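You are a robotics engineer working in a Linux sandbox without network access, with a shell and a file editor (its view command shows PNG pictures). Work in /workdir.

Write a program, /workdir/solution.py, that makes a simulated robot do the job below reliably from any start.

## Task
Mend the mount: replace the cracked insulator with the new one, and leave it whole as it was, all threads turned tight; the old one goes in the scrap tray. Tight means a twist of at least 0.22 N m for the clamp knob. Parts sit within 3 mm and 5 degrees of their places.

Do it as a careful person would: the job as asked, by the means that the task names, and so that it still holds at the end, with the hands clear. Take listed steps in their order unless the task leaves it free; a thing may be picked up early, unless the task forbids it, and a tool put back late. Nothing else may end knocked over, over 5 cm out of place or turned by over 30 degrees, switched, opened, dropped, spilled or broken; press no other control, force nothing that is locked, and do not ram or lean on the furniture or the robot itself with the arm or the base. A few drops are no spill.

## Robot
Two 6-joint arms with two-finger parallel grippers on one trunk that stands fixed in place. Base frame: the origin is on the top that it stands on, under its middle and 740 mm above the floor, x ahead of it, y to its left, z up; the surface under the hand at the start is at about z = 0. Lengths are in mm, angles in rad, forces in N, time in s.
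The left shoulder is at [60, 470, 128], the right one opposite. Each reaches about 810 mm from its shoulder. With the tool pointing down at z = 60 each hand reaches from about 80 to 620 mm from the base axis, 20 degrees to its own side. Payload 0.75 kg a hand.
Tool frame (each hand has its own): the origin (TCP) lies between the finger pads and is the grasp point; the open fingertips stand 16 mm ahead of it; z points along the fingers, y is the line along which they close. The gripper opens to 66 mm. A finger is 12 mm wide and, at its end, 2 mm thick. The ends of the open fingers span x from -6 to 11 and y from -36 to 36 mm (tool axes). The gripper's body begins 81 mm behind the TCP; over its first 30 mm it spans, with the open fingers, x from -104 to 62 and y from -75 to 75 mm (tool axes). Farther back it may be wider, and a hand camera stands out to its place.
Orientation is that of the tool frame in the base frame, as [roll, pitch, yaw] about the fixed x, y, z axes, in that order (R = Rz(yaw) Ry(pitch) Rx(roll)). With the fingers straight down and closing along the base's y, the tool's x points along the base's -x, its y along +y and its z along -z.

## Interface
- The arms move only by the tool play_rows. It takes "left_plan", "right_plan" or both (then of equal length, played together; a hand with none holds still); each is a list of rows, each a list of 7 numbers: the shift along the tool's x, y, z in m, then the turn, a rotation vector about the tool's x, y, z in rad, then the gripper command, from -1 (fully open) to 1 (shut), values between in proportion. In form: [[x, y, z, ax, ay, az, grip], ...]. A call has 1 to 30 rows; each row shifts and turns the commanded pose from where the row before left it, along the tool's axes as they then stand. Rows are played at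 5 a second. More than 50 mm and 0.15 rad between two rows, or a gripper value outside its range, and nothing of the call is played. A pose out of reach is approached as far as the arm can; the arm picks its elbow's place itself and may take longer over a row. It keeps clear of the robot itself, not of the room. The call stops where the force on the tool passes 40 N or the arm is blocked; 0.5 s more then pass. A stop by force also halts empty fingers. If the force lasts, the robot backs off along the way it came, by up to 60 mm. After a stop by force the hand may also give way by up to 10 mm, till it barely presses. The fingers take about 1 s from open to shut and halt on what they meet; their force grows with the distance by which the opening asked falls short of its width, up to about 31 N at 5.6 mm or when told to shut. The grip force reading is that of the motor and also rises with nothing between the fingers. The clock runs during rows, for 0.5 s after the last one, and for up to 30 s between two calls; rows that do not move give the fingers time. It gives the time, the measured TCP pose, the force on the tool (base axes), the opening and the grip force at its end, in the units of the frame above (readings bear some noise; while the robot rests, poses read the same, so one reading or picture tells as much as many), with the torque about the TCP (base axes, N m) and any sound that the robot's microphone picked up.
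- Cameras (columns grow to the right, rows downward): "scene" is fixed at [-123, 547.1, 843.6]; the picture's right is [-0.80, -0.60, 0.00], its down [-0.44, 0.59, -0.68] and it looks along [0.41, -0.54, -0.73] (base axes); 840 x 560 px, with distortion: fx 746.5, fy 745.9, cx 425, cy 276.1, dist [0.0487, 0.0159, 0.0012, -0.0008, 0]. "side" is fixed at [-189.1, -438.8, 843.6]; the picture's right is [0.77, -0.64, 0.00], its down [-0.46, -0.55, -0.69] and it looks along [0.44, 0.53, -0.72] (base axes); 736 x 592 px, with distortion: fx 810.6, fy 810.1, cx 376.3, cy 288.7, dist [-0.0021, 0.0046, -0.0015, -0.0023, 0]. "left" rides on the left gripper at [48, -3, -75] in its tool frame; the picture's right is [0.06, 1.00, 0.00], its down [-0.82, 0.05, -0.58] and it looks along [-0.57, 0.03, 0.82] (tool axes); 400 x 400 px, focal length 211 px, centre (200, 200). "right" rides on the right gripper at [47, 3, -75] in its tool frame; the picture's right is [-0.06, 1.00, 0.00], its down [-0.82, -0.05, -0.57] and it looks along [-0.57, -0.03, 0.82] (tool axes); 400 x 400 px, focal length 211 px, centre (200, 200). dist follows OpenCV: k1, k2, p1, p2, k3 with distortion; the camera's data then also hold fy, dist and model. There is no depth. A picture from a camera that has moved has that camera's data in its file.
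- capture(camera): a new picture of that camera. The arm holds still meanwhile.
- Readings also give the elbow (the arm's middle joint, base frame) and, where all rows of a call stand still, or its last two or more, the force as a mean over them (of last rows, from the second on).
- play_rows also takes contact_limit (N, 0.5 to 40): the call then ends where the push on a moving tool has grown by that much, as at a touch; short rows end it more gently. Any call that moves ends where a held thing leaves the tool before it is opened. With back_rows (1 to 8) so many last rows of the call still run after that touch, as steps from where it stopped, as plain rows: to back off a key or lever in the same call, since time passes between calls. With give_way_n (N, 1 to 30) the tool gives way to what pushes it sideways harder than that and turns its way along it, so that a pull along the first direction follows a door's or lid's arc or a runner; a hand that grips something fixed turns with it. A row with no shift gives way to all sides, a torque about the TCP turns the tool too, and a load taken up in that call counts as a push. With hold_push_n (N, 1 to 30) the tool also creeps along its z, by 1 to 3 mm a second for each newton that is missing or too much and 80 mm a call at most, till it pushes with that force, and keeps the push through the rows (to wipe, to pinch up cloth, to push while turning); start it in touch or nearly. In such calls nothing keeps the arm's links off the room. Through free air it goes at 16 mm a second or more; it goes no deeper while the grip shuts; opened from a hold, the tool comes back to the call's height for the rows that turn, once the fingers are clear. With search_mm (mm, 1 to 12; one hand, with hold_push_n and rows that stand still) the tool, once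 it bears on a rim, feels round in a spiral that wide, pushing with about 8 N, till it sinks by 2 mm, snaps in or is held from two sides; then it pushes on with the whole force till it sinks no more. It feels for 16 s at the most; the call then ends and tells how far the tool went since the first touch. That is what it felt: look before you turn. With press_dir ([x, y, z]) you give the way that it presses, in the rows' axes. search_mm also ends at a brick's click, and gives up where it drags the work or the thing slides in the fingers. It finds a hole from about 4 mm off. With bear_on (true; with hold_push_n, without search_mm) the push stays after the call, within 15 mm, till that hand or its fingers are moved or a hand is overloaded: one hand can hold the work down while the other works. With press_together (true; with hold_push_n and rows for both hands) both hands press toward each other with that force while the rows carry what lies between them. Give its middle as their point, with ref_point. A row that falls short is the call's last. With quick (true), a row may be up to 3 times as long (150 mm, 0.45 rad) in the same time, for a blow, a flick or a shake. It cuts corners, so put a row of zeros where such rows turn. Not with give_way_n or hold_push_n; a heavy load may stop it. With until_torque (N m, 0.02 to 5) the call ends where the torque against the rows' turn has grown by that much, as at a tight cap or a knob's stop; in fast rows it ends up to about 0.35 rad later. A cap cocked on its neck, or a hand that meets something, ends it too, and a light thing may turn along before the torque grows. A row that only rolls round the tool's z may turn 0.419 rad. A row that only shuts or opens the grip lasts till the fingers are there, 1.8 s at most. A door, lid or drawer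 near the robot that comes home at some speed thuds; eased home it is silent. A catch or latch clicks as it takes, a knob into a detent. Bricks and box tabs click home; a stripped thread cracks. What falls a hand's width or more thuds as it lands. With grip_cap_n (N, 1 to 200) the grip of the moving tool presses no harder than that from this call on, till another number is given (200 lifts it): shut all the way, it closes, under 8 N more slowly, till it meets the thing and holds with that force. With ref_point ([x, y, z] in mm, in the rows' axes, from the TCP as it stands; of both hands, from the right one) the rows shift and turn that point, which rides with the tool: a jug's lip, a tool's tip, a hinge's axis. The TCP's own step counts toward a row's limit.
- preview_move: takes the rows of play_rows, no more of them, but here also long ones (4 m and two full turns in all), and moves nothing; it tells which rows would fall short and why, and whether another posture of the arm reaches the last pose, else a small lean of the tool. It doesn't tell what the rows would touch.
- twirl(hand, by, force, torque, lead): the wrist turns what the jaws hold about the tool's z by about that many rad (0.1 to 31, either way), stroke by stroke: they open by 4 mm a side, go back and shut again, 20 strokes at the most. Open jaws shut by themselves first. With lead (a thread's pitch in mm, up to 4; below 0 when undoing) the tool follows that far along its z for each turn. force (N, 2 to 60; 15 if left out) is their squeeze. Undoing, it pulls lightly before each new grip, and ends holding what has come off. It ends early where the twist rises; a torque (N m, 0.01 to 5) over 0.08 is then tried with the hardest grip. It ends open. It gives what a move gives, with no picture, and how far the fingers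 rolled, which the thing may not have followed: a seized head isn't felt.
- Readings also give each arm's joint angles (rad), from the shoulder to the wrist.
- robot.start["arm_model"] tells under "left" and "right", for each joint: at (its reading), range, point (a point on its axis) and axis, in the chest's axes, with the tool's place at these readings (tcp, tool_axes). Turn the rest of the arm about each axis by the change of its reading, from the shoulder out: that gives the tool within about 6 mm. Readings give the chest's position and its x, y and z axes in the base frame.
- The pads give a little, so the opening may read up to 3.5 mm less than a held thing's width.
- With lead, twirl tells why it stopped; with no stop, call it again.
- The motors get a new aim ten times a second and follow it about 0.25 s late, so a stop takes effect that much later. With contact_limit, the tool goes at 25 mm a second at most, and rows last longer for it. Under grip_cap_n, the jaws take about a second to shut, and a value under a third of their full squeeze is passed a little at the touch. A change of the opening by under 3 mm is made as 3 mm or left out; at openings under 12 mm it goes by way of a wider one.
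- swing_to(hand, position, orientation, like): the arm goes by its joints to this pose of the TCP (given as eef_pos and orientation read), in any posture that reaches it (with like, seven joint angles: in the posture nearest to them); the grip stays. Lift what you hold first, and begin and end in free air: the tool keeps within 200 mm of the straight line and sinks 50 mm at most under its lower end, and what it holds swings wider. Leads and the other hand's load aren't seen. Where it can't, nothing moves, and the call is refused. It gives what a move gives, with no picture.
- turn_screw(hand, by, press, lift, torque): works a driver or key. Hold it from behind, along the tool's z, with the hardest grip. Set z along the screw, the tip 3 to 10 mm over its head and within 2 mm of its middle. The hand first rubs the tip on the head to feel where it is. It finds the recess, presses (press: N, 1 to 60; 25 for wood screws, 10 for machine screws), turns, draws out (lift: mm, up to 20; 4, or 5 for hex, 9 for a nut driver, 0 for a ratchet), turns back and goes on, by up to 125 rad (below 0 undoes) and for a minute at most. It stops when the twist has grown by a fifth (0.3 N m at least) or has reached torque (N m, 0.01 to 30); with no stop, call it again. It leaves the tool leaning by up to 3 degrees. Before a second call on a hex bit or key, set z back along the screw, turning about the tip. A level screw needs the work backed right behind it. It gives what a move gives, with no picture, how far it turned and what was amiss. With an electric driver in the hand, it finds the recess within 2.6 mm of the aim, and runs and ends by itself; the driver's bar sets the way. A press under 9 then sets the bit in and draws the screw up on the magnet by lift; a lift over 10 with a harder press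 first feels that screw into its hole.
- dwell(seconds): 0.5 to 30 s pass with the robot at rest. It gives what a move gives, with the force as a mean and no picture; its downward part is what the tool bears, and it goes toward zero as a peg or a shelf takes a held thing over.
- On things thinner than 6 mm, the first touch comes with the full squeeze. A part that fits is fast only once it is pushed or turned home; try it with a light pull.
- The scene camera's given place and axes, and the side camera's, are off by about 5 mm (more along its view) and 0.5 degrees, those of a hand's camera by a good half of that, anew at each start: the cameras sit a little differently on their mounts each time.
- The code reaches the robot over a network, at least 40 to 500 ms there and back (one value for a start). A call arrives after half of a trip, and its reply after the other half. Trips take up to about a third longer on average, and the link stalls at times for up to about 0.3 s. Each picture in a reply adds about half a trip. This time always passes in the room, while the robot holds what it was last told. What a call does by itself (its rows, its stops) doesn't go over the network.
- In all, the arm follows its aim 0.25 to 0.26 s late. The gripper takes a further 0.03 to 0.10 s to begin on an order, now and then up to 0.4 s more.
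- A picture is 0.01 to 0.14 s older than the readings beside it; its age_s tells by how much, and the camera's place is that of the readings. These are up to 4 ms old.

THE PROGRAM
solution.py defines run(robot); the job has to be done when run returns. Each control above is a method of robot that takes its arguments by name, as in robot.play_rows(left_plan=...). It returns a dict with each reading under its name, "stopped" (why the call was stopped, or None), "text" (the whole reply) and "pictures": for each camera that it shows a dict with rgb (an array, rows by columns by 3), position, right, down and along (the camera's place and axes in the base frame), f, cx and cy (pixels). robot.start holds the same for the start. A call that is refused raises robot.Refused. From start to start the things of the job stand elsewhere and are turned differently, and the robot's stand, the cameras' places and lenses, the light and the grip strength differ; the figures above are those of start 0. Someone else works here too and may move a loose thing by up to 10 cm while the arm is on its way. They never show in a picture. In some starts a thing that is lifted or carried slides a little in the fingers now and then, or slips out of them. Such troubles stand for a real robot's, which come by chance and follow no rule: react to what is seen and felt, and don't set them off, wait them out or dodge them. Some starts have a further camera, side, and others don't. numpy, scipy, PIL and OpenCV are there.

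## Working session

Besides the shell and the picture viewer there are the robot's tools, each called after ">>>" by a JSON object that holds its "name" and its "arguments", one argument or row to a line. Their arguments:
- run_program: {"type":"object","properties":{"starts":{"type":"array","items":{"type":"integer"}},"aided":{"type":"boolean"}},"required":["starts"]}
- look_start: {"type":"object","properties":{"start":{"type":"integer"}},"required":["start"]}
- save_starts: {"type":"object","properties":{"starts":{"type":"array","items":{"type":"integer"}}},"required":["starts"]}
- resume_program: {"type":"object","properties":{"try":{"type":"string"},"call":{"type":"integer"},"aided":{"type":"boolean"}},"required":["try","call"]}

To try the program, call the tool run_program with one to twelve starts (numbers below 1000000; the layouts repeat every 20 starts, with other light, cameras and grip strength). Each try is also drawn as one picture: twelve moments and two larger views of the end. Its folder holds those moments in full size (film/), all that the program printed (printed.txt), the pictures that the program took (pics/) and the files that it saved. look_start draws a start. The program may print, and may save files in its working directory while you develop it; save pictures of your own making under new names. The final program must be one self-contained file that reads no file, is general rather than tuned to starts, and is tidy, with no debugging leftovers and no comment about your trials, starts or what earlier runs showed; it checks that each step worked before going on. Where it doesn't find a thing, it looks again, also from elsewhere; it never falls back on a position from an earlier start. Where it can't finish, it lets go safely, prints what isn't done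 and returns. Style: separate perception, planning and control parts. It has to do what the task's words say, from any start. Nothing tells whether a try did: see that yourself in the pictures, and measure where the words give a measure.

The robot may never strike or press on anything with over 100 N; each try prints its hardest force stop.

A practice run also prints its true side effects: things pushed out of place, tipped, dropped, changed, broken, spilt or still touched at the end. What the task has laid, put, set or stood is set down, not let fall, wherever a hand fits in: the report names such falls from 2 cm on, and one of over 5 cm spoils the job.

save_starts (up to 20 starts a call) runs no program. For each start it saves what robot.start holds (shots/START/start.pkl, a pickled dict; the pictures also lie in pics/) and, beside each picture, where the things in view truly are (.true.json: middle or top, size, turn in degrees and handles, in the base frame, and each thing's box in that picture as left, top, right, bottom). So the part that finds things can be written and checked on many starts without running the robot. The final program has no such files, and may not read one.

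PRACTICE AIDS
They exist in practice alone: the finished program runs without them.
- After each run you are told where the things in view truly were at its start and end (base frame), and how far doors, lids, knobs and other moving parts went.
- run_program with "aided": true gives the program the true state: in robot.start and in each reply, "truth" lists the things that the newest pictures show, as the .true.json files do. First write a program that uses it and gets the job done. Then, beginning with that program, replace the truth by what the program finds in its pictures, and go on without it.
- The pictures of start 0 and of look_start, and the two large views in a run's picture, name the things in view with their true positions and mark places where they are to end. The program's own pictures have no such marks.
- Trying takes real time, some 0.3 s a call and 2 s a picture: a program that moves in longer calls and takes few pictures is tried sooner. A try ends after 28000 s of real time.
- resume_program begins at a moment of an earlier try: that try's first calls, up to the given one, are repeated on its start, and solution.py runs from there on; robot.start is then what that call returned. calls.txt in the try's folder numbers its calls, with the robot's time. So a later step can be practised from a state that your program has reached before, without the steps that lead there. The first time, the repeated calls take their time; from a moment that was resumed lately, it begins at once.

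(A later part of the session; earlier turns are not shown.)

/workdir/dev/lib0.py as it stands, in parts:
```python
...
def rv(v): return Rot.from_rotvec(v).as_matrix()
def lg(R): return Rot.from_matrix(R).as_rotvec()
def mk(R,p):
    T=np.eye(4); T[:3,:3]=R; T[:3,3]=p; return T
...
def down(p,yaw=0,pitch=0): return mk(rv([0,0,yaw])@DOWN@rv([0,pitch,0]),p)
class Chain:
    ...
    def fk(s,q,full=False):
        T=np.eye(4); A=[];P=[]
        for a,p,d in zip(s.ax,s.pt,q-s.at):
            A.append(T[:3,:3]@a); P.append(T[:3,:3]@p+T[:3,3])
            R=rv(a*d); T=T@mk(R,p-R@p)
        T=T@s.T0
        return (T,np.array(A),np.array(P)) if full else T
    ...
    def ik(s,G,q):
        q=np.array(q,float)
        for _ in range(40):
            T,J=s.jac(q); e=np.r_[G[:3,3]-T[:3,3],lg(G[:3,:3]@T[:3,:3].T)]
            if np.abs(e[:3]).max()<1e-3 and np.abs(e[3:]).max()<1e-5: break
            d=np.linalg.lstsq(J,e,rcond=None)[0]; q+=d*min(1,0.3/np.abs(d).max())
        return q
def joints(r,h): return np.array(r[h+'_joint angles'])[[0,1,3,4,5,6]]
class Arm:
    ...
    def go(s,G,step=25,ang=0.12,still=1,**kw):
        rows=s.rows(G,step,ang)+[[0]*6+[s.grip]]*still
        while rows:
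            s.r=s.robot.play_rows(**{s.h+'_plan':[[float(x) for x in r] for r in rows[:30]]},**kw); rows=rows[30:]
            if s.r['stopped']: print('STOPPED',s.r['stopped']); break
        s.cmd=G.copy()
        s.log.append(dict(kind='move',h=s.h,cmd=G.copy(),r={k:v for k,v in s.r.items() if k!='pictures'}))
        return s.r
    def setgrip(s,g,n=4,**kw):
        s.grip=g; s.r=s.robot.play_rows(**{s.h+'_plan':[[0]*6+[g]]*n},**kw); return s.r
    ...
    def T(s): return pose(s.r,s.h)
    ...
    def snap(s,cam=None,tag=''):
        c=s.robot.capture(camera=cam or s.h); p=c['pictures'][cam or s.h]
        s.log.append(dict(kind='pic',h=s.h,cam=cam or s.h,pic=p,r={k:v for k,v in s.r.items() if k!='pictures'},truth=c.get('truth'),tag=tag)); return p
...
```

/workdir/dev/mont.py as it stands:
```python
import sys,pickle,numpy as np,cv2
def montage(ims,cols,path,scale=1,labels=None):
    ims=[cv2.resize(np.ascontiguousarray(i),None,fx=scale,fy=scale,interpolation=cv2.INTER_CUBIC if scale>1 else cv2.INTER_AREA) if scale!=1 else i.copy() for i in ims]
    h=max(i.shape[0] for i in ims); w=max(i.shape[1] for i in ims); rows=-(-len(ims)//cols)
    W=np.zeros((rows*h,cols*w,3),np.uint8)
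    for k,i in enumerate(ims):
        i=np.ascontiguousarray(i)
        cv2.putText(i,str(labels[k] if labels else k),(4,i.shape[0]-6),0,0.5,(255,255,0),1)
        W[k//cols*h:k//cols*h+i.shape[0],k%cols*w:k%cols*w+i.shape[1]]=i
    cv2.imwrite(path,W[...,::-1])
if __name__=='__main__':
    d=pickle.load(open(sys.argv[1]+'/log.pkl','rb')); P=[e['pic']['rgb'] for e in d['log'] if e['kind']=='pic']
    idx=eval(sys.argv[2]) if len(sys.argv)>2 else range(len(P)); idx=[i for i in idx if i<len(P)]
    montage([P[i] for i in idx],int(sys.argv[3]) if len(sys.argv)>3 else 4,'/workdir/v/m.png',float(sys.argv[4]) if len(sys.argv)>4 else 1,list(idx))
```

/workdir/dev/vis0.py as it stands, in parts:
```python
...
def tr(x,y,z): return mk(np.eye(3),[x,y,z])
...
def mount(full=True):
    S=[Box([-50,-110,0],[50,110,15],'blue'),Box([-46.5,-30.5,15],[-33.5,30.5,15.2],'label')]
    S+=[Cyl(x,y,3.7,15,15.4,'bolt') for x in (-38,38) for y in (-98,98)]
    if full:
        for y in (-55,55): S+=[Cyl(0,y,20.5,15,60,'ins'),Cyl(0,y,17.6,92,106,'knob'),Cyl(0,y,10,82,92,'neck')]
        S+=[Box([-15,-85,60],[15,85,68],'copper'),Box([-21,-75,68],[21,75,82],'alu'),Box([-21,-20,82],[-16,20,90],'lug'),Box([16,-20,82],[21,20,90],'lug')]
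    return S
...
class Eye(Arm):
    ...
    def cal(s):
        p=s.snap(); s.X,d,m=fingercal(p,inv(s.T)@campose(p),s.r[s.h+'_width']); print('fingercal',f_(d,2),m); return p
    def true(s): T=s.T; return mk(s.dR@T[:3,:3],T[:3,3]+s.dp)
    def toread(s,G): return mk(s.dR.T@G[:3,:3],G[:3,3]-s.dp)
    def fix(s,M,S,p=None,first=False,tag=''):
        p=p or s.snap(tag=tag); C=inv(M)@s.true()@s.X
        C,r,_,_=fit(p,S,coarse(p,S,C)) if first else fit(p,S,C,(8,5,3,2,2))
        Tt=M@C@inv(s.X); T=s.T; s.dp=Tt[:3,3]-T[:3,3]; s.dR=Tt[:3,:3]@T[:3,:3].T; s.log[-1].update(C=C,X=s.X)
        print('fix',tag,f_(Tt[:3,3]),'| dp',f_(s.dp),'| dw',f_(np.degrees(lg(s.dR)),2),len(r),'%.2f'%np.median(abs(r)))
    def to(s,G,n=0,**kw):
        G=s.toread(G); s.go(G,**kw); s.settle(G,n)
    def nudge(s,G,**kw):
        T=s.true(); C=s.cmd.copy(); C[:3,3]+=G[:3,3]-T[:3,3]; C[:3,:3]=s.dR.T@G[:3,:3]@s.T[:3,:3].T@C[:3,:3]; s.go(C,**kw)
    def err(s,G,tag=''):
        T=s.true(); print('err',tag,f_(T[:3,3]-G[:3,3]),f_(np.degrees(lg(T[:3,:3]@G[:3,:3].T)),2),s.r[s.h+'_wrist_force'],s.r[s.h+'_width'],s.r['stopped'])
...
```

>>> {"name": "run_program", "arguments": {
  "starts": [6],
  "aided": true
}}

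```text
start 6: the program ran to its end; ended at 178 s after 18 calls; force stops 0; side effects: mount knob is still touched; mount holder is still touched; picture: runs/006_start6/film.png
truly, at the start (base frame, mm): insulator middle [250.0, 192.0, 23.0], turned -78.0 degrees; insulator middle [280.0, -55.0, 38.0], turned -90.0 degrees; copper feed bar middle [280.0, 0.0, 64.0], turned -90.0 degrees; electrode holder middle [280.0, 0.0, 79.0], turned -90.0 degrees; clamp knob middle [280.0, 55.0, 94.0], turned -90.0 degrees; clamp knob middle [280.0, -55.0, 94.0], turned -90.0 degrees; cracked insulator middle [280.0, 55.0, 38.0], turned -90.0 degrees; scrap tray top [332.0, -228.0, 4.0], turned -128.0 degrees; scrap tray middle [332.0, -228.0, 18.0], turned -128.0 degrees; leaflet middle [582.0, -28.0, 133.0], turned -99.0 degrees
truly, at the end (base frame, mm): insulator middle [250.0, 192.0, 23.0], turned -78.0 degrees; insulator middle [280.0, -55.0, 38.0], turned -90.0 degrees; copper feed bar middle [280.0, 0.0, 64.0], turned -89.0 degrees; electrode holder middle [279.0, 0.0, 79.0], turned -89.0 degrees; clamp knob middle [280.0, 55.0, 95.0], turned -124.0 degrees; clamp knob middle [280.0, -55.0, 94.0], turned -89.0 degrees; cracked insulator middle [280.0, 55.0, 38.0], turned -90.0 degrees; scrap tray top [332.0, -228.0, 4.0], turned -128.0 degrees; scrap tray middle [332.0, -228.0, 18.0], turned -128.0 degrees; leaflet middle [582.0, -28.0, 133.0], turned -99.0 degrees
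 | dw   1.55  -0.37   2.84 243 0.18
err     0.2    0.5   -3.9   0.27   0.25  -0.40 [3.0, -4.5, 3.7] 66.1 None
err    -0.2   -0.2    4.2  -0.37  -0.22   0.16 [2.1, -1.5, 4.3] 66.1 None
err    -0.4    0.1   -0.9  -0.02   0.01   0.11 [1.6, -2.1, 5.1] 66.1 None
err    -0.4    0.3   -1.6   0.09  -0.05   0.11 [-1.1, 3.1, 1.5] 66.1 None
err    -0.6    0.5   -1.8   0.09  -0.05   0.11 [-1.5, 4.2, -0.5] 66.1 None
fix   279.5   55.5  100.0 | dp    2.1    3.2    2.0 | dw   1.55  -0.17   2.74 219 0.19
err    -0.5    0.5   -2.0   0.09   0.16   0.02 [-1.5, 4.2, -0.5] 66.1 None
TWIRL {'by': -6.3, 'lead': -1.25, 'force': 20} {'stopped': None, 'time': 99.0, 'left_eef_pos': [277.8, 51.5, 101.1], 'left_orientation': [3.105, -0.026, -1.618], 'left_wrist_force': [-2.2, 4.4, -1.3], 'left_mean force': [-1.96, 3.65, -1.21], 'left_torque': [-0.22, -0.06, 0.05], 'left_width': 65.5, 'left_grip_force': 0.1, 'left_joint angles': [1.072, 0.435, 0.0, 1.388, 0.047, 1.316, 2.583], 'left_elbow': [145.9, 312.0, 375.2], 'fingers rolled': -4.102, 'strokes': 6}
err    -0.1   -0.3    1.1   1.60   1.49  90.03 [-2.2, 4.4, -1.3] 65.5 None
time: 99.0
left_eef_pos: [277.8, 51.5, 101.1]
left_orientation: [3.105, -0.026, -1.618]
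left_wrist_force: [-2.2, 4.4, -1.3]
left_mean force: [-1.96, 3.65, -1.21]
left_torque: [-0.22, -0.06, 0.05]
left_width: 65.5
left_grip_force: 0.1
left_joint angles: [1.072, 0.435, 0.0, 1.388, 0.047, 1.316, 2.583]
left_elbow: [145.9, 312.0, 375.2]
right_eef_pos: [249.5, -380.3, 280.3]
right_orientation: [3.135, -0.002, -3.138]
right_wrist_force: [0.4, 0.2, 0.2]
right_mean force: [-0.01, -0.09, -0.05]
right_torque: [0.03, 0.0, -0.01]
right_width: 66.1
right_grip_force: 0.1
right_joint angles: [0.435, -0.476, 0.0, 1.854, 0.007, 1.765, 0.433]
right_elbow: [-17.1, -506.0, 421.8]
chest position: [-0.2, -0.0, 128.2]
chest axes: [[1.0, 0.0, 0.0], [0.0, 1.0, 0.0], [0.0, 0.0, 1.0]]
fingers rolled: -4.102
strokes: 6
TWIRL {'by': -31, 'lead': -1.25, 'force': 20} {'stopped': 'the grip shut on nothing', 'time': 177.4, 'left_eef_pos': [279.3, 50.0, 97.2], 'left_orientation': [3.094, -0.025, -1.522], 'left_wrist_force': [-0.7, 0.5, 4.1], 'left_mean force': [0.02, -0.05, 3.82], 'left_torque': [-0.02, -0.05, 0.05], 'left_width': 37.4, 'left_grip_force': 16.0, 'left_joint angles': [1.068, 0.447, 0.0, 1.382, 0.054, 1.312, 2.67], 'left_elbow': [148.1, 310.0, 373.2], 'fingers rolled': -1.623, 'strokes': 2}
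err     1.4   -1.8   -2.8   1.94   1.96  95.52 [-0.7, 0.5, 4.1] 37.4 the grip shut on nothing
```

```bash
cd /workdir; cat runs/006_start6/calls.txt; head -3 runs/006_start6/printed.txt; python3 dev/mont.py runs/006_start6 "range(1,7)" 3 0.66
```

```text
1 3.2 s play_rows
2 5.1 s play_rows
3 5.2 s capture
4 6.7 s play_rows
5 7.7 s play_rows
6 8.7 s play_rows
7 8.7 s capture
8 10.2 s play_rows
9 11.1 s play_rows
10 12.1 s play_rows
11 13.1 s play_rows
12 13.1 s capture
13 99.0 s twirl
14 99.0 s capture
15 99.1 s capture
16 177.4 s twirl
17 177.5 s capture
18 177.6 s capture
fingercal   0.84   0.19  -0.35  -0.04   0.08  -0.59 0.11500622594326279
fix   262.0   62.3  204.2 | dp    2.9    3.5    2.5 | dw   1.47  -0.37   3.13 323 0.23
fix   280.2   55.5  131.1 | dp    2.0    3.2    2.2 | dw   1.55  -0.37   2.84 243 0.18
```

View /workdir/v/m.png

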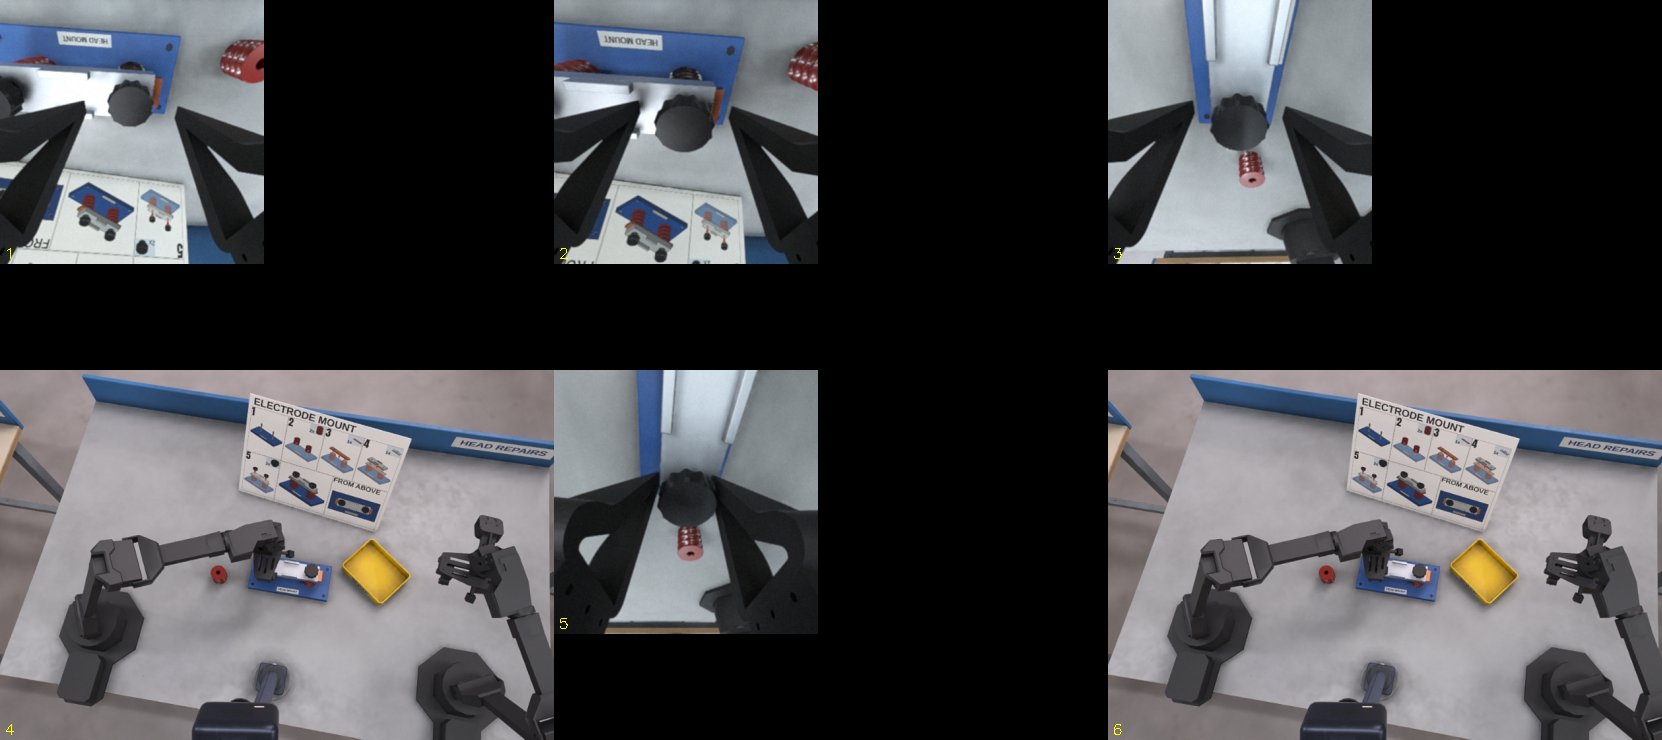

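```bash
cd /workdir; cat >> dev/vis0.py <<'E'
def tell(c,names):
    print('   truth',[(t['name'][:8],t['centre'],t['yaw'],t['tilt']) for t in (c or []) if 'centre' in t and any(n in t['name'] for n in names)])
def roll(A,ang,grip,dz=0,step=0.4,pre=0,post=0,**kw):
    n=int(np.ceil(abs(ang)/step)); rows=[[0]*6+[grip]]*pre+[[0,0,-dz/n/1000,0,0,-ang/n,grip]]*n+[[0]*6+[grip]]*post
    A.grip=grip; A.r=A.robot.play_rows(**{A.h+'_plan':rows},**kw); A.cmd=A.cmd@mk(rv([0,0,-ang]),[0,0,-dz])
def gw(w): return float(np.clip(1-w/33.,-1,1))
E
cat > solution.py <<'E'
import sys; sys.path.insert(0,'/workdir/dev')
from vis0 import *
def run(robot):
    log=[]
    L=Eye(robot,'left',log); Rr=Eye(robot,'right',log)
    M=np.array([t['centre'] for t in robot.start['truth'] if t['name']=='copper feed bar'][0]); M[2]=0; m=M; M=tr(*M); S=mount()
    try:
        Rr.go(down([250,-380,280]))
        L.go(down(m+[-20,55,200])); p=L.cal(); L.fix(M,S,p,True)
        G=down(m+[0,55,135],-2); L.to(G,2); L.fix(M,S); L.err(G)
        G=down(m+[0,55,105],-2); L.nudge(G,step=10); L.err(G)
        for i in range(2): L.nudge(G); L.err(G)
        L.fix(M,S); L.err(G)
        for k in range(12):
            L.setgrip(1,2); L.err(G,'shut'); z0=L.true()[2,3]
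            roll(L,3.8,1,dz=0,post=1); L.err(G,'rolled'); print(L.r['left_torque'],L.r['left_grip_force'])
            C=L.cmd.copy(); L.go(tr(0,0,16)@C,step=8,still=2); L.err(G,'pulled')
            L.snap(); tell(log[-1]['truth'],['knob'])
            if L.true()[2,3]>z0+6: break
            L.go(C,step=8); L.setgrip(gw(50),2); roll(L,-3.8,gw(50))
            L.nudge(G)
        L.go(tr(0,0,30)@L.cmd); L.snap(); tell(log[-1]['truth'],['knob'])
        L.go(tr(0,0,30)@L.cmd); L.snap(); tell(log[-1]['truth'],['knob'])
        Rr.go(down(m+[0,-110,150],1.57,0.6)); Rr.snap()
    finally:
        pickle.dump(dict(log=log,start=robot.start),open('log.pkl','wb'))
E
```

```text
(no output)
```

>>> {"name": "run_program", "arguments": {
  "starts": [6],
  "aided": true
}}

```text
start 6: the program ran to its end; ended at 122 s after 85 calls; force stops 0; side effects: mount knob is still touched; picture: runs/007_start6/film.png
truly, at the start (base frame, mm): insulator middle [250.0, 192.0, 23.0], turned -78.0 degrees; insulator middle [280.0, -55.0, 38.0], turned -90.0 degrees; copper feed bar middle [280.0, 0.0, 64.0], turned -90.0 degrees; electrode holder middle [280.0, 0.0, 79.0], turned -90.0 degrees; clamp knob middle [280.0, 55.0, 94.0], turned -90.0 degrees; clamp knob middle [280.0, -55.0, 94.0], turned -90.0 degrees; cracked insulator middle [280.0, 55.0, 38.0], turned -90.0 degrees; scrap tray top [332.0, -228.0, 4.0], turned -128.0 degrees; scrap tray middle [332.0, -228.0, 18.0], turned -128.0 degrees; leaflet middle [582.0, -28.0, 133.0], turned -99.0 degrees
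truly, at the end (base frame, mm): insulator middle [250.0, 192.0, 23.0], turned -78.0 degrees; insulator middle [280.0, -55.0, 38.0], turned -90.0 degrees; copper feed bar middle [280.0, 0.0, 64.0], turned -90.0 degrees; electrode holder middle [280.0, 0.0, 79.0], turned -90.0 degrees; clamp knob middle [281.0, 55.0, 164.0], turned 76.0 degrees; clamp knob middle [280.0, -55.0, 94.0], turned -90.0 degrees; cracked insulator middle [280.0, 55.0, 38.0], turned -90.0 degrees; scrap tray top [332.0, -228.0, 4.0], turned -128.0 degrees; scrap tray middle [332.0, -228.0, 18.0], turned -128.0 degrees; leaflet middle [582.0, -28.0, 133.0], turned -99.0 degrees
[280.0, 55.0, 97.0], -150.0, 0), ('clamp kn', [280.0, -55.0, 94.0], -90.0, 0)]
err shut   -0.2    0.0   -4.4   0.27   0.36  -0.60 [6.3, -10.8, -0.5] 34.3 None
err rolled   -0.2    1.0   -3.6  -0.16   0.64 -143.33 [0.6, -0.2, -2.6] 34.3 None
[-0.27, -0.19, -0.1] 26.7
err pulled   -0.2    0.9   -3.5  -0.47   1.89 -143.19 [-2.0, 2.8, -28.2] 34.3 None
   truth [('clamp kn', [280.0, 55.0, 98.0], 67.0, 0), ('clamp kn', [280.0, -55.0, 94.0], -90.0, 0)]
err shut   -0.2   -0.1   -0.9   0.10  -0.01  -0.60 [3.4, -5.0, -1.5] 35.7 None
err rolled   -0.1    0.7   -0.2   0.18   0.23 -143.39 [2.2, -2.4, -0.4] 35.7 None
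[0.1, -0.23, -0.04] 26.6
err pulled   -0.3    1.9    3.5  -0.02   1.16 -143.21 [-3.2, 7.6, -28.6] 36.0 None
   truth [('clamp kn', [280.0, 55.0, 99.0], -75.0, 0), ('clamp kn', [280.0, -55.0, 94.0], -90.0, 0)]
err shut   -0.1    0.0    3.5  -0.48  -0.18  -0.42 [0.2, -0.4, 0.0] 35.3 None
err rolled   -0.2    1.1    4.0   0.28  -0.24 -143.22 [-0.3, 3.4, 0.0] 35.0 None
[-0.09, -0.23, -0.03] 27.3
err pulled   -0.2    1.1    4.2   0.10   0.76 -142.93 [-2.8, 4.8, -23.0] 35.0 None
   truth [('clamp kn', [280.0, 55.0, 99.0], 144.0, 0), ('clamp kn', [280.0, -55.0, 94.0], -90.0, 0)]
err shut   -0.7   -0.8    2.5  -0.38  -0.10  -0.59 [-1.1, 0.3, 0.0] 35.3 None
err rolled   -0.0    1.4    2.8   0.16   0.07 -143.22 [0.3, -2.0, 4.9] 35.0 None
[0.29, -0.2, -0.07] 26.7
err pulled   -0.1    1.4    3.6  -0.05   0.77 -142.70 [-1.4, 5.8, -22.3] 35.0 None
   truth [('clamp kn', [280.0, 55.0, 100.0], 0.0, 0), ('clamp kn', [280.0, -55.0, 94.0], -90.0, 0)]
err shut   -0.2    0.2    2.5  -0.15  -0.26  -0.83 [-4.2, 5.7, -0.6] 35.7 None
err rolled   -0.0    0.8    3.1   0.29  -0.17 -143.34 [0.6, -1.5, 5.2] 35.7 None
[0.21, -0.15, -0.09] 27.0
err pulled   -0.0    0.8    3.4   0.10   0.84 -143.21 [-1.7, 5.4, -20.8] 35.7 None
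   truth [('clamp kn', [280.0, 55.0, 101.0], -142.0, 0), ('clamp kn', [280.0, -55.0, 94.0], -90.0, 0)]
err shut   -0.1    0.3    1.3  -0.05  -0.05  -0.83 [-2.3, 5.0, 1.0] 35.0 None
err rolled    0.2    0.4    1.3   0.00   0.02 -143.39 [-0.3, -1.2, 5.4] 35.0 None
[0.22, -0.03, -0.05] 27.3
err pulled   -0.9    2.0    7.9  -0.38   1.35 -143.20 [-2.4, 5.7, -4.7] 35.0 None
   truth [('clamp kn', [279.0, 57.0, 108.0], 75.0, 1), ('clamp kn', [280.0, -55.0, 94.0], -90.0, 0)]
   truth [('clamp kn', [280.0, 55.0, 131.0], 75.0, 2), ('clamp kn', [280.0, -55.0, 94.0], -90.0, 0)]
   truth [('clamp kn', [281.0, 54.0, 162.0], 76.0, 2), ('clamp kn', [280.0, -55.0, 94.0], -90.0, 0)]
```

```bash
cd /workdir; head -24 runs/007_start6/printed.txt; python3 dev/mont.py runs/007_start6 "[1,2,3,11,12,13,14,15]" 3 1.3
```

```text
fingercal   0.72   0.26  -0.12  -0.08   0.12  -0.68 0.10645278703292844
fix   261.8   62.6  204.2 | dp    2.7    3.3    2.7 | dw   1.49  -0.39   3.11 324 0.22
fix   280.7   55.5  133.8 | dp    2.9    3.8    2.4 | dw   1.76  -0.23   2.93 292 0.29
err     0.7    0.5   -1.2   0.43   0.21  -0.36 [0.3, 0.0, 2.3] 66.1 None
err     0.6    1.2    1.0   0.28   0.14   0.04 [1.3, -2.8, 4.3] 66.1 None
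err     0.8    0.0   -1.2  -0.20   0.04   0.04 [2.1, -3.5, 3.2] 66.1 None
err    -1.0   -0.1   -2.3   0.06  -0.07   0.04 [2.7, -3.8, 2.6] 66.1 None
fix   278.9   54.7  102.0 | dp    2.8    3.6    1.7 | dw   1.76  -0.29   2.70 231 0.27
err    -1.1   -0.3   -3.0   0.05  -0.12  -0.20 [2.7, -3.8, 2.6] 66.1 None
err shut   -0.4   -0.5   -3.2   0.01  -0.22  -0.31 [-0.3, 1.9, 1.7] 35.7 None
err rolled   -0.3    1.2   -2.4   0.31   0.58 -142.82 [2.1, 1.2, 7.2] 35.7 None
[0.08, 0.13, -0.07] 27.1
err pulled   -0.2    1.2   -2.3   0.16   1.28 -142.69 [-0.5, 3.7, -18.5] 35.7 None
   truth [('clamp kn', [280.0, 55.0, 95.0], 127.0, 0), ('clamp kn', [280.0, -55.0, 94.0], -90.0, 0)]
err shut    0.8    1.7   -3.3   0.38   0.05  -0.43 [-0.9, 6.0, -0.5] 35.3 None
err rolled    0.3   -1.1   -2.3  -0.01  -0.06 -143.51 [-2.3, 4.8, -0.2] 35.3 None
[-0.29, -0.17, -0.02] 26.7
err pulled   -0.0   -0.3   -1.2  -0.40   1.89 -143.42 [0.4, -0.6, -13.8] 35.0 None
   truth [('clamp kn', [280.0, 55.0, 96.0], -8.0, 0), ('clamp kn', [280.0, -55.0, 94.0], -90.0, 0)]
err shut   -0.0   -0.1   -4.4   0.53   0.24  -0.60 [5.4, -8.0, 0.6] 33.9 None
err rolled   -0.2    1.0   -3.8  -0.14   0.79 -143.33 [2.5, -3.3, 0.6] 33.9 None
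[-0.16, 0.05, -0.08] 26.6
err pulled   -0.3    0.9   -3.6  -0.21   1.56 -143.20 [-0.8, 0.7, -27.6] 33.9 None
   truth [('clamp kn', [280.0, 55.0, 97.0], -150.0, 0), ('clamp kn', [280.0, -55.0, 94.0], -90.0, 0)]
```

View /workdir/v/m.png

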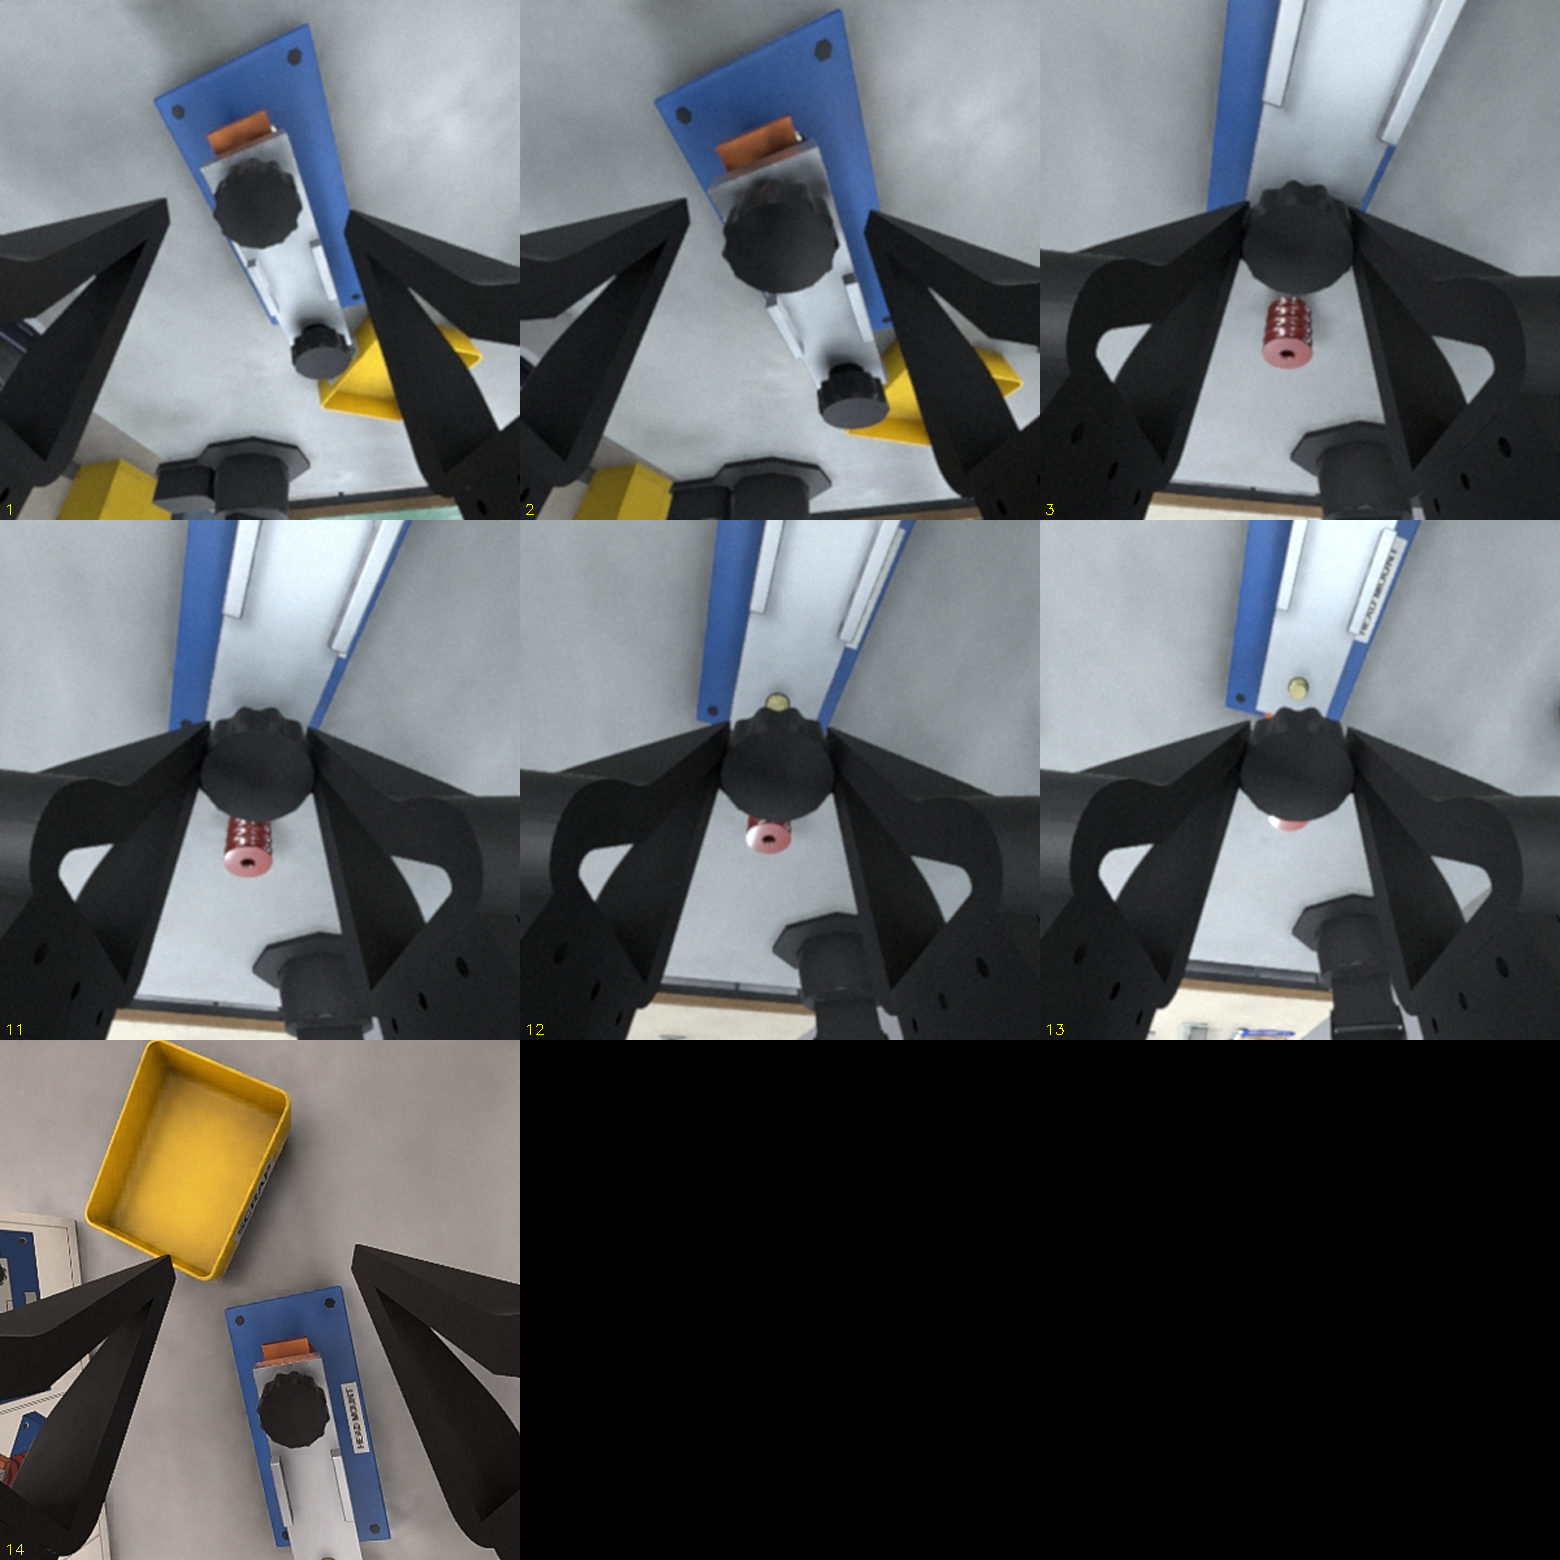

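```bash
cd /workdir; cat > solution.py <<'E'
import sys; sys.path.insert(0,'/workdir/dev')
from vis0 import *
def run(robot):
    log=[]; out={}
    try:
        for h,sg in (('left',1),('right',-1)):
            A=Eye(robot,h,log)
            A.go(down([230,sg*130,230],-sg*1.57)); A.go(down([230,sg*130,190],-sg*1.57),still=3)
            q0=A.ch.ik(A.cmd,joints(A.r,h)); amp=np.array([8,26,30,9,16,10])*1e-3; D=[]
            for t in list(range(1,7))+list(range(5,-7,-1))+list(range(-5,7))+[6,6,6]:
                q=q0+amp*t/6*np.array([1,-1,1,1,1,1]); A.go(A.ch.fk(q),still=1); D.append((q-q0,A.ch.ik(A.T,q0)-q0))
            out[h]=np.array(D); A.go(down([230,sg*380,260]))
    finally:
        pickle.dump(out,open('hy.pkl','wb'))
E
```

```text
(no output)
```

>>> {"name": "run_program", "arguments": {
  "starts": [6,2,12],
  "aided": true
}}

```text
start 6: the program ran to its end; ended at 82 s after 72 calls; force stops 0; side effects: none; picture: runs/008_start6/film.png
truly, at the start (base frame, mm): insulator middle [250.0, 192.0, 23.0], turned -78.0 degrees; insulator middle [280.0, -55.0, 38.0], turned -90.0 degrees; copper feed bar middle [280.0, 0.0, 64.0], turned -90.0 degrees; electrode holder middle [280.0, 0.0, 79.0], turned -90.0 degrees; clamp knob middle [280.0, 55.0, 94.0], turned -90.0 degrees; clamp knob middle [280.0, -55.0, 94.0], turned -90.0 degrees; cracked insulator middle [280.0, 55.0, 38.0], turned -90.0 degrees; scrap tray top [332.0, -228.0, 4.0], turned -128.0 degrees; scrap tray middle [332.0, -228.0, 18.0], turned -128.0 degrees; leaflet middle [582.0, -28.0, 133.0], turned -99.0 degrees
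truly, at the end (base frame, mm): insulator middle [250.0, 192.0, 23.0], turned -78.0 degrees; insulator middle [280.0, -55.0, 38.0], turned -90.0 degrees; copper feed bar middle [280.0, 0.0, 64.0], turned -90.0 degrees; electrode holder middle [280.0, 0.0, 79.0], turned -90.0 degrees; clamp knob middle [280.0, 55.0, 94.0], turned -90.0 degrees; clamp knob middle [280.0, -55.0, 94.0], turned -90.0 degrees; cracked insulator middle [280.0, 55.0, 38.0], turned -90.0 degrees; scrap tray top [332.0, -228.0, 4.0], turned -128.0 degrees; scrap tray middle [332.0, -228.0, 18.0], turned -128.0 degrees

start 2: the program ran to its end; ended at 82 s after 72 calls; force stops 0; side effects: none; picture: runs/008_start2/film.png
truly, at the start (base frame, mm): insulator middle [258.0, 328.0, 23.0], turned 98.0 degrees; insulator middle [280.0, 45.0, 38.0], turned -90.0 degrees; copper feed bar middle [280.0, 100.0, 64.0], turned -90.0 degrees; electrode holder middle [280.0, 100.0, 79.0], turned -90.0 degrees; clamp knob middle [280.0, 155.0, 94.0], turned -90.0 degrees; clamp knob middle [280.0, 45.0, 94.0], turned -90.0 degrees; cracked insulator middle [280.0, 155.0, 38.0], turned -90.0 degrees; scrap tray top [304.0, -197.0, 4.0], turned -81.0 degrees; scrap tray middle [304.0, -197.0, 18.0], turned -81.0 degrees; leaflet middle [572.0, -14.0, 133.0], turned -89.0 degrees
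truly, at the end (base frame, mm): insulator middle [258.0, 328.0, 23.0], turned 98.0 degrees; insulator middle [280.0, 45.0, 38.0], turned -90.0 degrees; copper feed bar middle [280.0, 100.0, 64.0], turned -90.0 degrees; electrode holder middle [280.0, 100.0, 79.0], turned -90.0 degrees; clamp knob middle [280.0, 155.0, 94.0], turned -90.0 degrees; clamp knob middle [280.0, 45.0, 94.0], turned -90.0 degrees; cracked insulator middle [280.0, 155.0, 38.0], turned -90.0 degrees; scrap tray top [304.0, -197.0, 4.0], turned -81.0 degrees; scrap tray middle [304.0, -197.0, 18.0], turned -81.0 degrees

start 12: the program ran to its end; ended at 84 s after 72 calls; force stops 0; side effects: none; picture: runs/008_start12/film.png
truly, at the start (base frame, mm): insulator middle [230.0, 204.0, 23.0], turned 124.0 degrees; insulator middle [230.0, -5.0, 38.0], turned -90.0 degrees; copper feed bar middle [230.0, 50.0, 64.0], turned -90.0 degrees; electrode holder middle [230.0, 50.0, 79.0], turned -90.0 degrees; clamp knob middle [230.0, 105.0, 94.0], turned -90.0 degrees; clamp knob middle [230.0, -5.0, 94.0], turned -90.0 degrees; cracked insulator middle [230.0, 105.0, 38.0], turned -90.0 degrees; scrap tray top [85.0, -188.0, 4.0], turned -80.0 degrees; leaflet middle [542.0, 33.0, 133.0], turned -89.0 degrees; scrap tray middle [85.0, -188.0, 18.0], turned -80.0 degrees
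truly, at the end (base frame, mm): insulator middle [230.0, 204.0, 23.0], turned 124.0 degrees; insulator middle [230.0, -5.0, 38.0], turned -90.0 degrees; copper feed bar middle [230.0, 50.0, 64.0], turned -90.0 degrees; electrode holder middle [230.0, 50.0, 79.0], turned -90.0 degrees; clamp knob middle [230.0, 105.0, 94.0], turned -90.0 degrees; clamp knob middle [230.0, -5.0, 94.0], turned -90.0 degrees; cracked insulator middle [230.0, 105.0, 38.0], turned -90.0 degrees; scrap tray top [85.0, -188.0, 4.0], turned -80.0 degrees; scrap tray middle [85.0, -188.0, 18.0], turned -80.0 degrees
STOPPED stopped in row 14 (left hand): the arm was blocked (hand on the other arm); the commanded pose is now the measured one
```

```bash
cd /workdir; python3 -c "import matplotlib; print(matplotlib.__version__)"; cat > dev/an5.py <<'E'
import pickle,numpy as np,cv2
W=np.full((900,1500,3),255,np.uint8)
for a,s in enumerate((6,2,12)):
    o=pickle.load(open(f'/workdir/runs/008_start{s}/hy.pkl','rb'))
    for h,col in (('left',(0,0,255)),('right',(255,0,0))):
        D=o[h]*1e3
        for j in range(6):
            amp=[8,26,30,9,16,10][j]; pts=np.c_[125+250*j+D[:,0,j]/amp*100,150+300*a-D[:,1,j]/amp*100].astype(np.int32)
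            cv2.polylines(W,[pts],False,col,1,cv2.LINE_AA)
            for p in pts: cv2.circle(W,tuple(int(x) for x in p),2,col,-1)
            cv2.line(W,(25+250*j,250+300*a),(225+250*j,50+300*a),(180,180,180))
        lag=D[:,0]-D[:,1]; print(s,h,'lag at end A',np.round(lag[17],1),'end B',np.round(lag[29],1),'after 3 s',np.round(lag[32],1))
cv2.imwrite('/workdir/v/m.png',W)
E
python3 dev/an5.py
```

```text
6 left lag at end A [-5.   8.  -5.1  5.9 -2.  -8.3] end B [ -0.1 -12.5   0.6   3.2  10.2  -1. ] after 3 s [ -1.5 -11.4  -1.4   5.    9.8  -1.5]
6 right lag at end A [-5.4  8.9 -3.2  0.5 -5.3 -9. ] end B [  2.1 -15.7   4.6   6.9   6.7   1.8] after 3 s [  0.6 -14.4   2.9   6.4   5.7   0.3]
2 left lag at end A [ -5.   10.8 -11.2  -0.5  -1.7  -3.5] end B [  1.6 -24.8   2.2   9.9   9.6   0.9] after 3 s [  1.2 -22.8  -0.4   9.9  10.2   0.5]
2 right lag at end A [-2.4 -0.3 -4.4  6.8 -5.2 -3.6] end B [ -1.6 -30.5   1.1  15.9   3.9  -5.1] after 3 s [ -2.1 -28.7  -0.9  15.9   4.   -3.7]
12 left lag at end A [ 150.3   52.8  -24.1   38.2  -15.5 -289.2] end B [ 141.9   18.2   -5.3   33.1   -8.5 -298.6] after 3 s [ 141.8   20.3   -8.4   33.1   -7.3 -298.7]
12 right lag at end A [  6.1  22.8 -11.2  -2.1 -22.   39. ] end B [ 13.   -7.6   2.4   5.  -19.   43.5] after 3 s [ 12.6  -5.6  -0.5   5.  -18.1  43.2]Traceback (most recent call last):
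  File "<string>", line 1, in <module>
    import matplotlib; print(matplotlib.__version__)
    ^^^^^^^^^^^^^^^^^
ModuleNotFoundError: No module named 'matplotlib'
```

View /workdir/v/m.png

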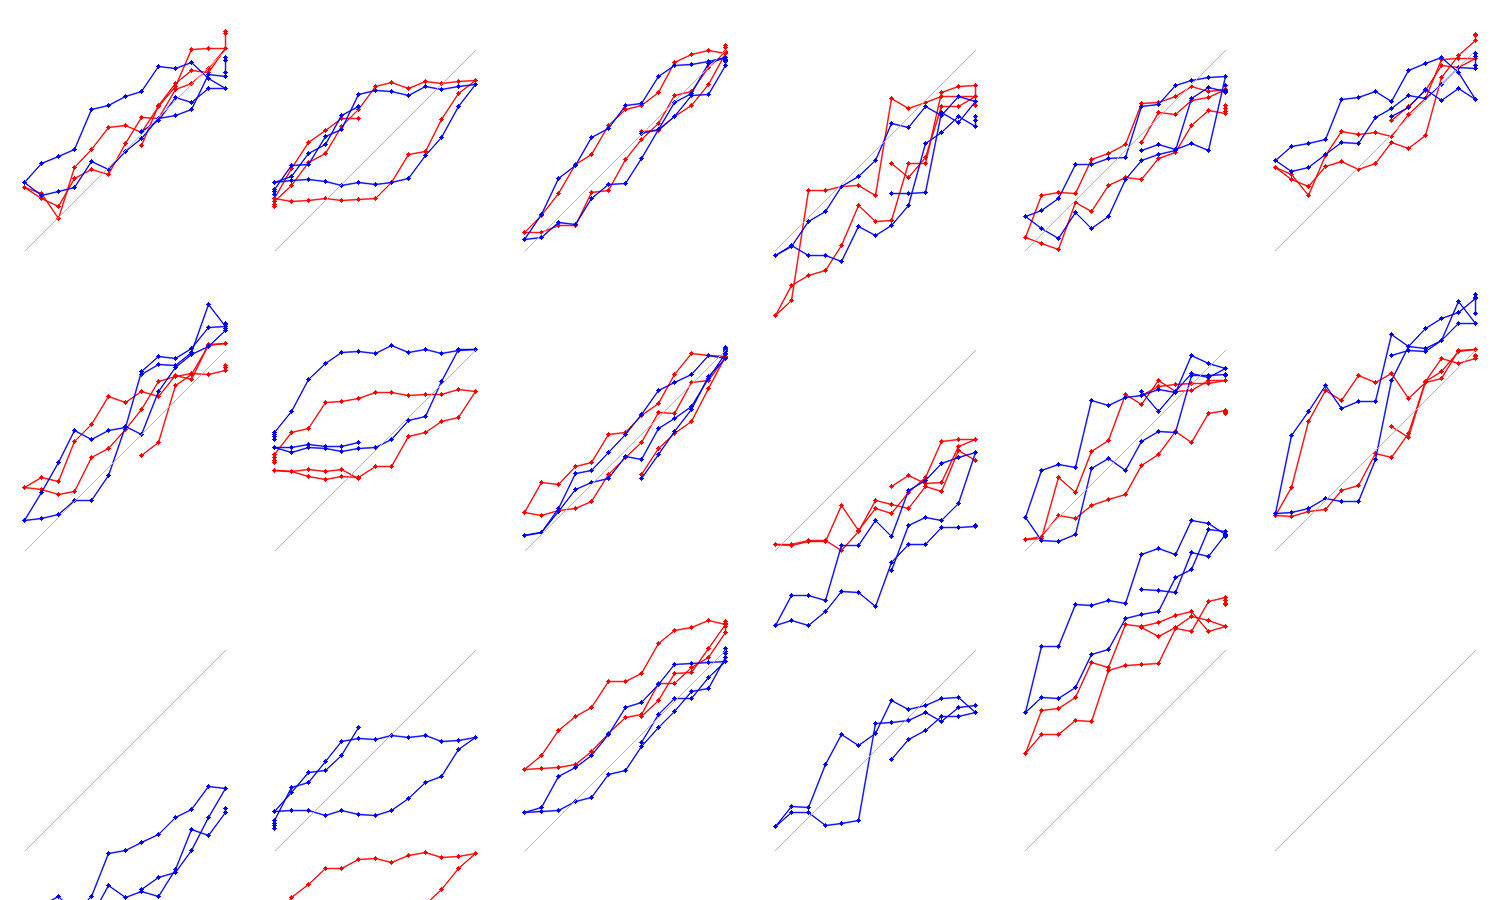

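```bash
cd /workdir; cat >> dev/vis0.py <<'E'
BAND=np.array([2,10,3,2,3.5,3])*1e-3
class Hand(Eye):
    b=np.zeros(6); q=None
    def upd(s):
        q=s.ch.ik(s.T,joints(s.r,s.h)); lag=s.ch.ik(s.cmd,q)-q
        s.b=np.clip(s.b,lag-BAND,lag+BAND)
        if s.q is not None: s.b=np.where(abs(q-s.q)>.004,lag-BAND*np.sign(q-s.q),s.b)
        s.q=q
    def aim(s,G,**kw):
        if s.q is None: s.upd()
        G=s.toread(G); g=s.q.copy(); T=s.T; w=lg(G[:3,:3]@T[:3,:3].T)
        for t in (.25,.5,.75,1): g=s.ch.ik(mk(rv(w*t)@T[:3,:3],T[:3,3]+t*(G[:3,3]-T[:3,3])),g)
        s.go(s.ch.fk(g+s.b+BAND*np.clip((g-s.q)/.002,-1,1)),**kw)
        if s.r['stopped']: s.cmd=s.T
        s.upd()
    def reach(s,G,tol=.5,ztol=1.5,n=5,tag='',**kw):
        for i in range(n):
            s.aim(G,**kw); e=s.true()[:3,3]-G[:3,3]
            if np.hypot(*e[:2])<tol and abs(e[2])<ztol: break
        s.err(G,f'{tag} n={i+1}')
E
cat > solution.py <<'E'
import sys; sys.path.insert(0,'/workdir/dev')
from vis0 import *
def run(robot):
    log=[]
    L=Hand(robot,'left',log); R=Hand(robot,'right',log)
    M=np.array([t['centre'] for t in robot.start['truth'] if t['name']=='copper feed bar'][0]); M[2]=0; m=M; M=tr(*M); S=mount()
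    def drop(*mats,y=None):
        S[:]=[s for s in S if not (s.mat in mats and (y is None or s.c[1]==y))]
    def put(A,x,y,z,yaw,w):
        A.aim(down([x,y,A.true()[2,3]],yaw)); A.aim(down([x,y,z+15],yaw)); A.snap(); G=down([x,y,z-2],yaw); A.aim(G,step=4,still=2); A.err(G,'put')
        A.setgrip(gw(w),3); A.setgrip(-1,2); A.aim(down([x,y,z+40],yaw),step=10); A.snap(); tell(log[-1]['truth'],['knob','holder','bar','insul']); A.aim(down([x,y,150],yaw))
    try:
        R.go(down([250,-380,280]))
        for A,y,sg in ((L,55,1),(R,-55,-1)):
            A.go(down(m+[-20,y,200])); p=A.cal(); A.fix(M,S,p,True); y0=-1.9
            G=down(m+[0,y,135],y0); A.reach(G); A.fix(M,S)
            for k in range(12):
                G=down(m+[0,y,104+.9*k],y0); A.reach(G,tol=1,ztol=2,step=10); z0=A.true()[2,3]
                roll(A,3.8,1,pre=4,post=0); 
                if k>5:
                    C=A.cmd.copy(); A.upd(); T=A.true(); A.aim(tr(0,0,8)@T,step=8,still=2); A.err(T,'pull')
                    if A.true()[2,3]>T[2,3]+4: break
                    A.go(C); A.b=np.zeros(6)
                roll(A,-3.8,gw(50),pre=3); A.upd()
            print('strokes',k+1); h=A.true()[2,3]
            A.aim(down(m+[0,y,150],1.9)); A.aim(down(m+[0,y,150],0)); A.snap()
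            put(A,170,y*2.2,22,0,50); drop('knob','neck',y=y)
            A.go(down([200,sg*330,250]))
        R.aim(down([230,-200,200]))
        for name,z,px in (('holder',86.5,150),('bar',77.5,390)):
            A=L; yaw=-np.pi/2
            A.aim(down(m+[0,60,200],yaw)); A.fix(M,S)
            G=down(m+[0,0,130],yaw); A.reach(G); A.fix(M,S)
            G=down(m+[0,0,z],yaw); A.reach(G,step=10); A.fix(M,S); A.reach(G); A.setgrip(1,5); A.err(G,'shut'); A.snap()
            for dz in (10,20,30,45,70):
                G=down(m+[0,0,z+dz],yaw); A.aim(G,step=4); A.err(G,'lift'); A.snap(); tell(log[-1]['truth'],[name])
            put(A,px,0 if name=='holder' else 120,z-(68 if name=='holder' else 60),yaw,60)
            drop(*(('alu','lug') if name=='holder' else ('copper',)))
        G=down(m+[0,55,130],yaw); A.reach(G); A.fix(M,S)
        G=down(m+[0,55,58],yaw); A.reach(G,step=10); A.fix(M,S); A.reach(G); A.setgrip(1,5); A.err(G,'shut'); A.snap()
        for dz in (20,40,60,80,110):
            G=down(m+[0,55,58+dz],yaw); A.aim(G,step=4); A.err(G,'lift'); A.snap(); tell(log[-1]['truth'],['crack'])
        put(A,330,260,43,yaw,60); drop('ins',y=55)
        for p,yaw in (([0,70,130],-1.57),([-30,55,130],0),([-60,0,110],0)): A.aim(down(m+p,yaw)); A.fix(M,S)
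        A.snap('scene')
    finally:
        pickle.dump(dict(log=log,start=robot.start),open('log.pkl','wb'))
E
```

```text
(no output)
```

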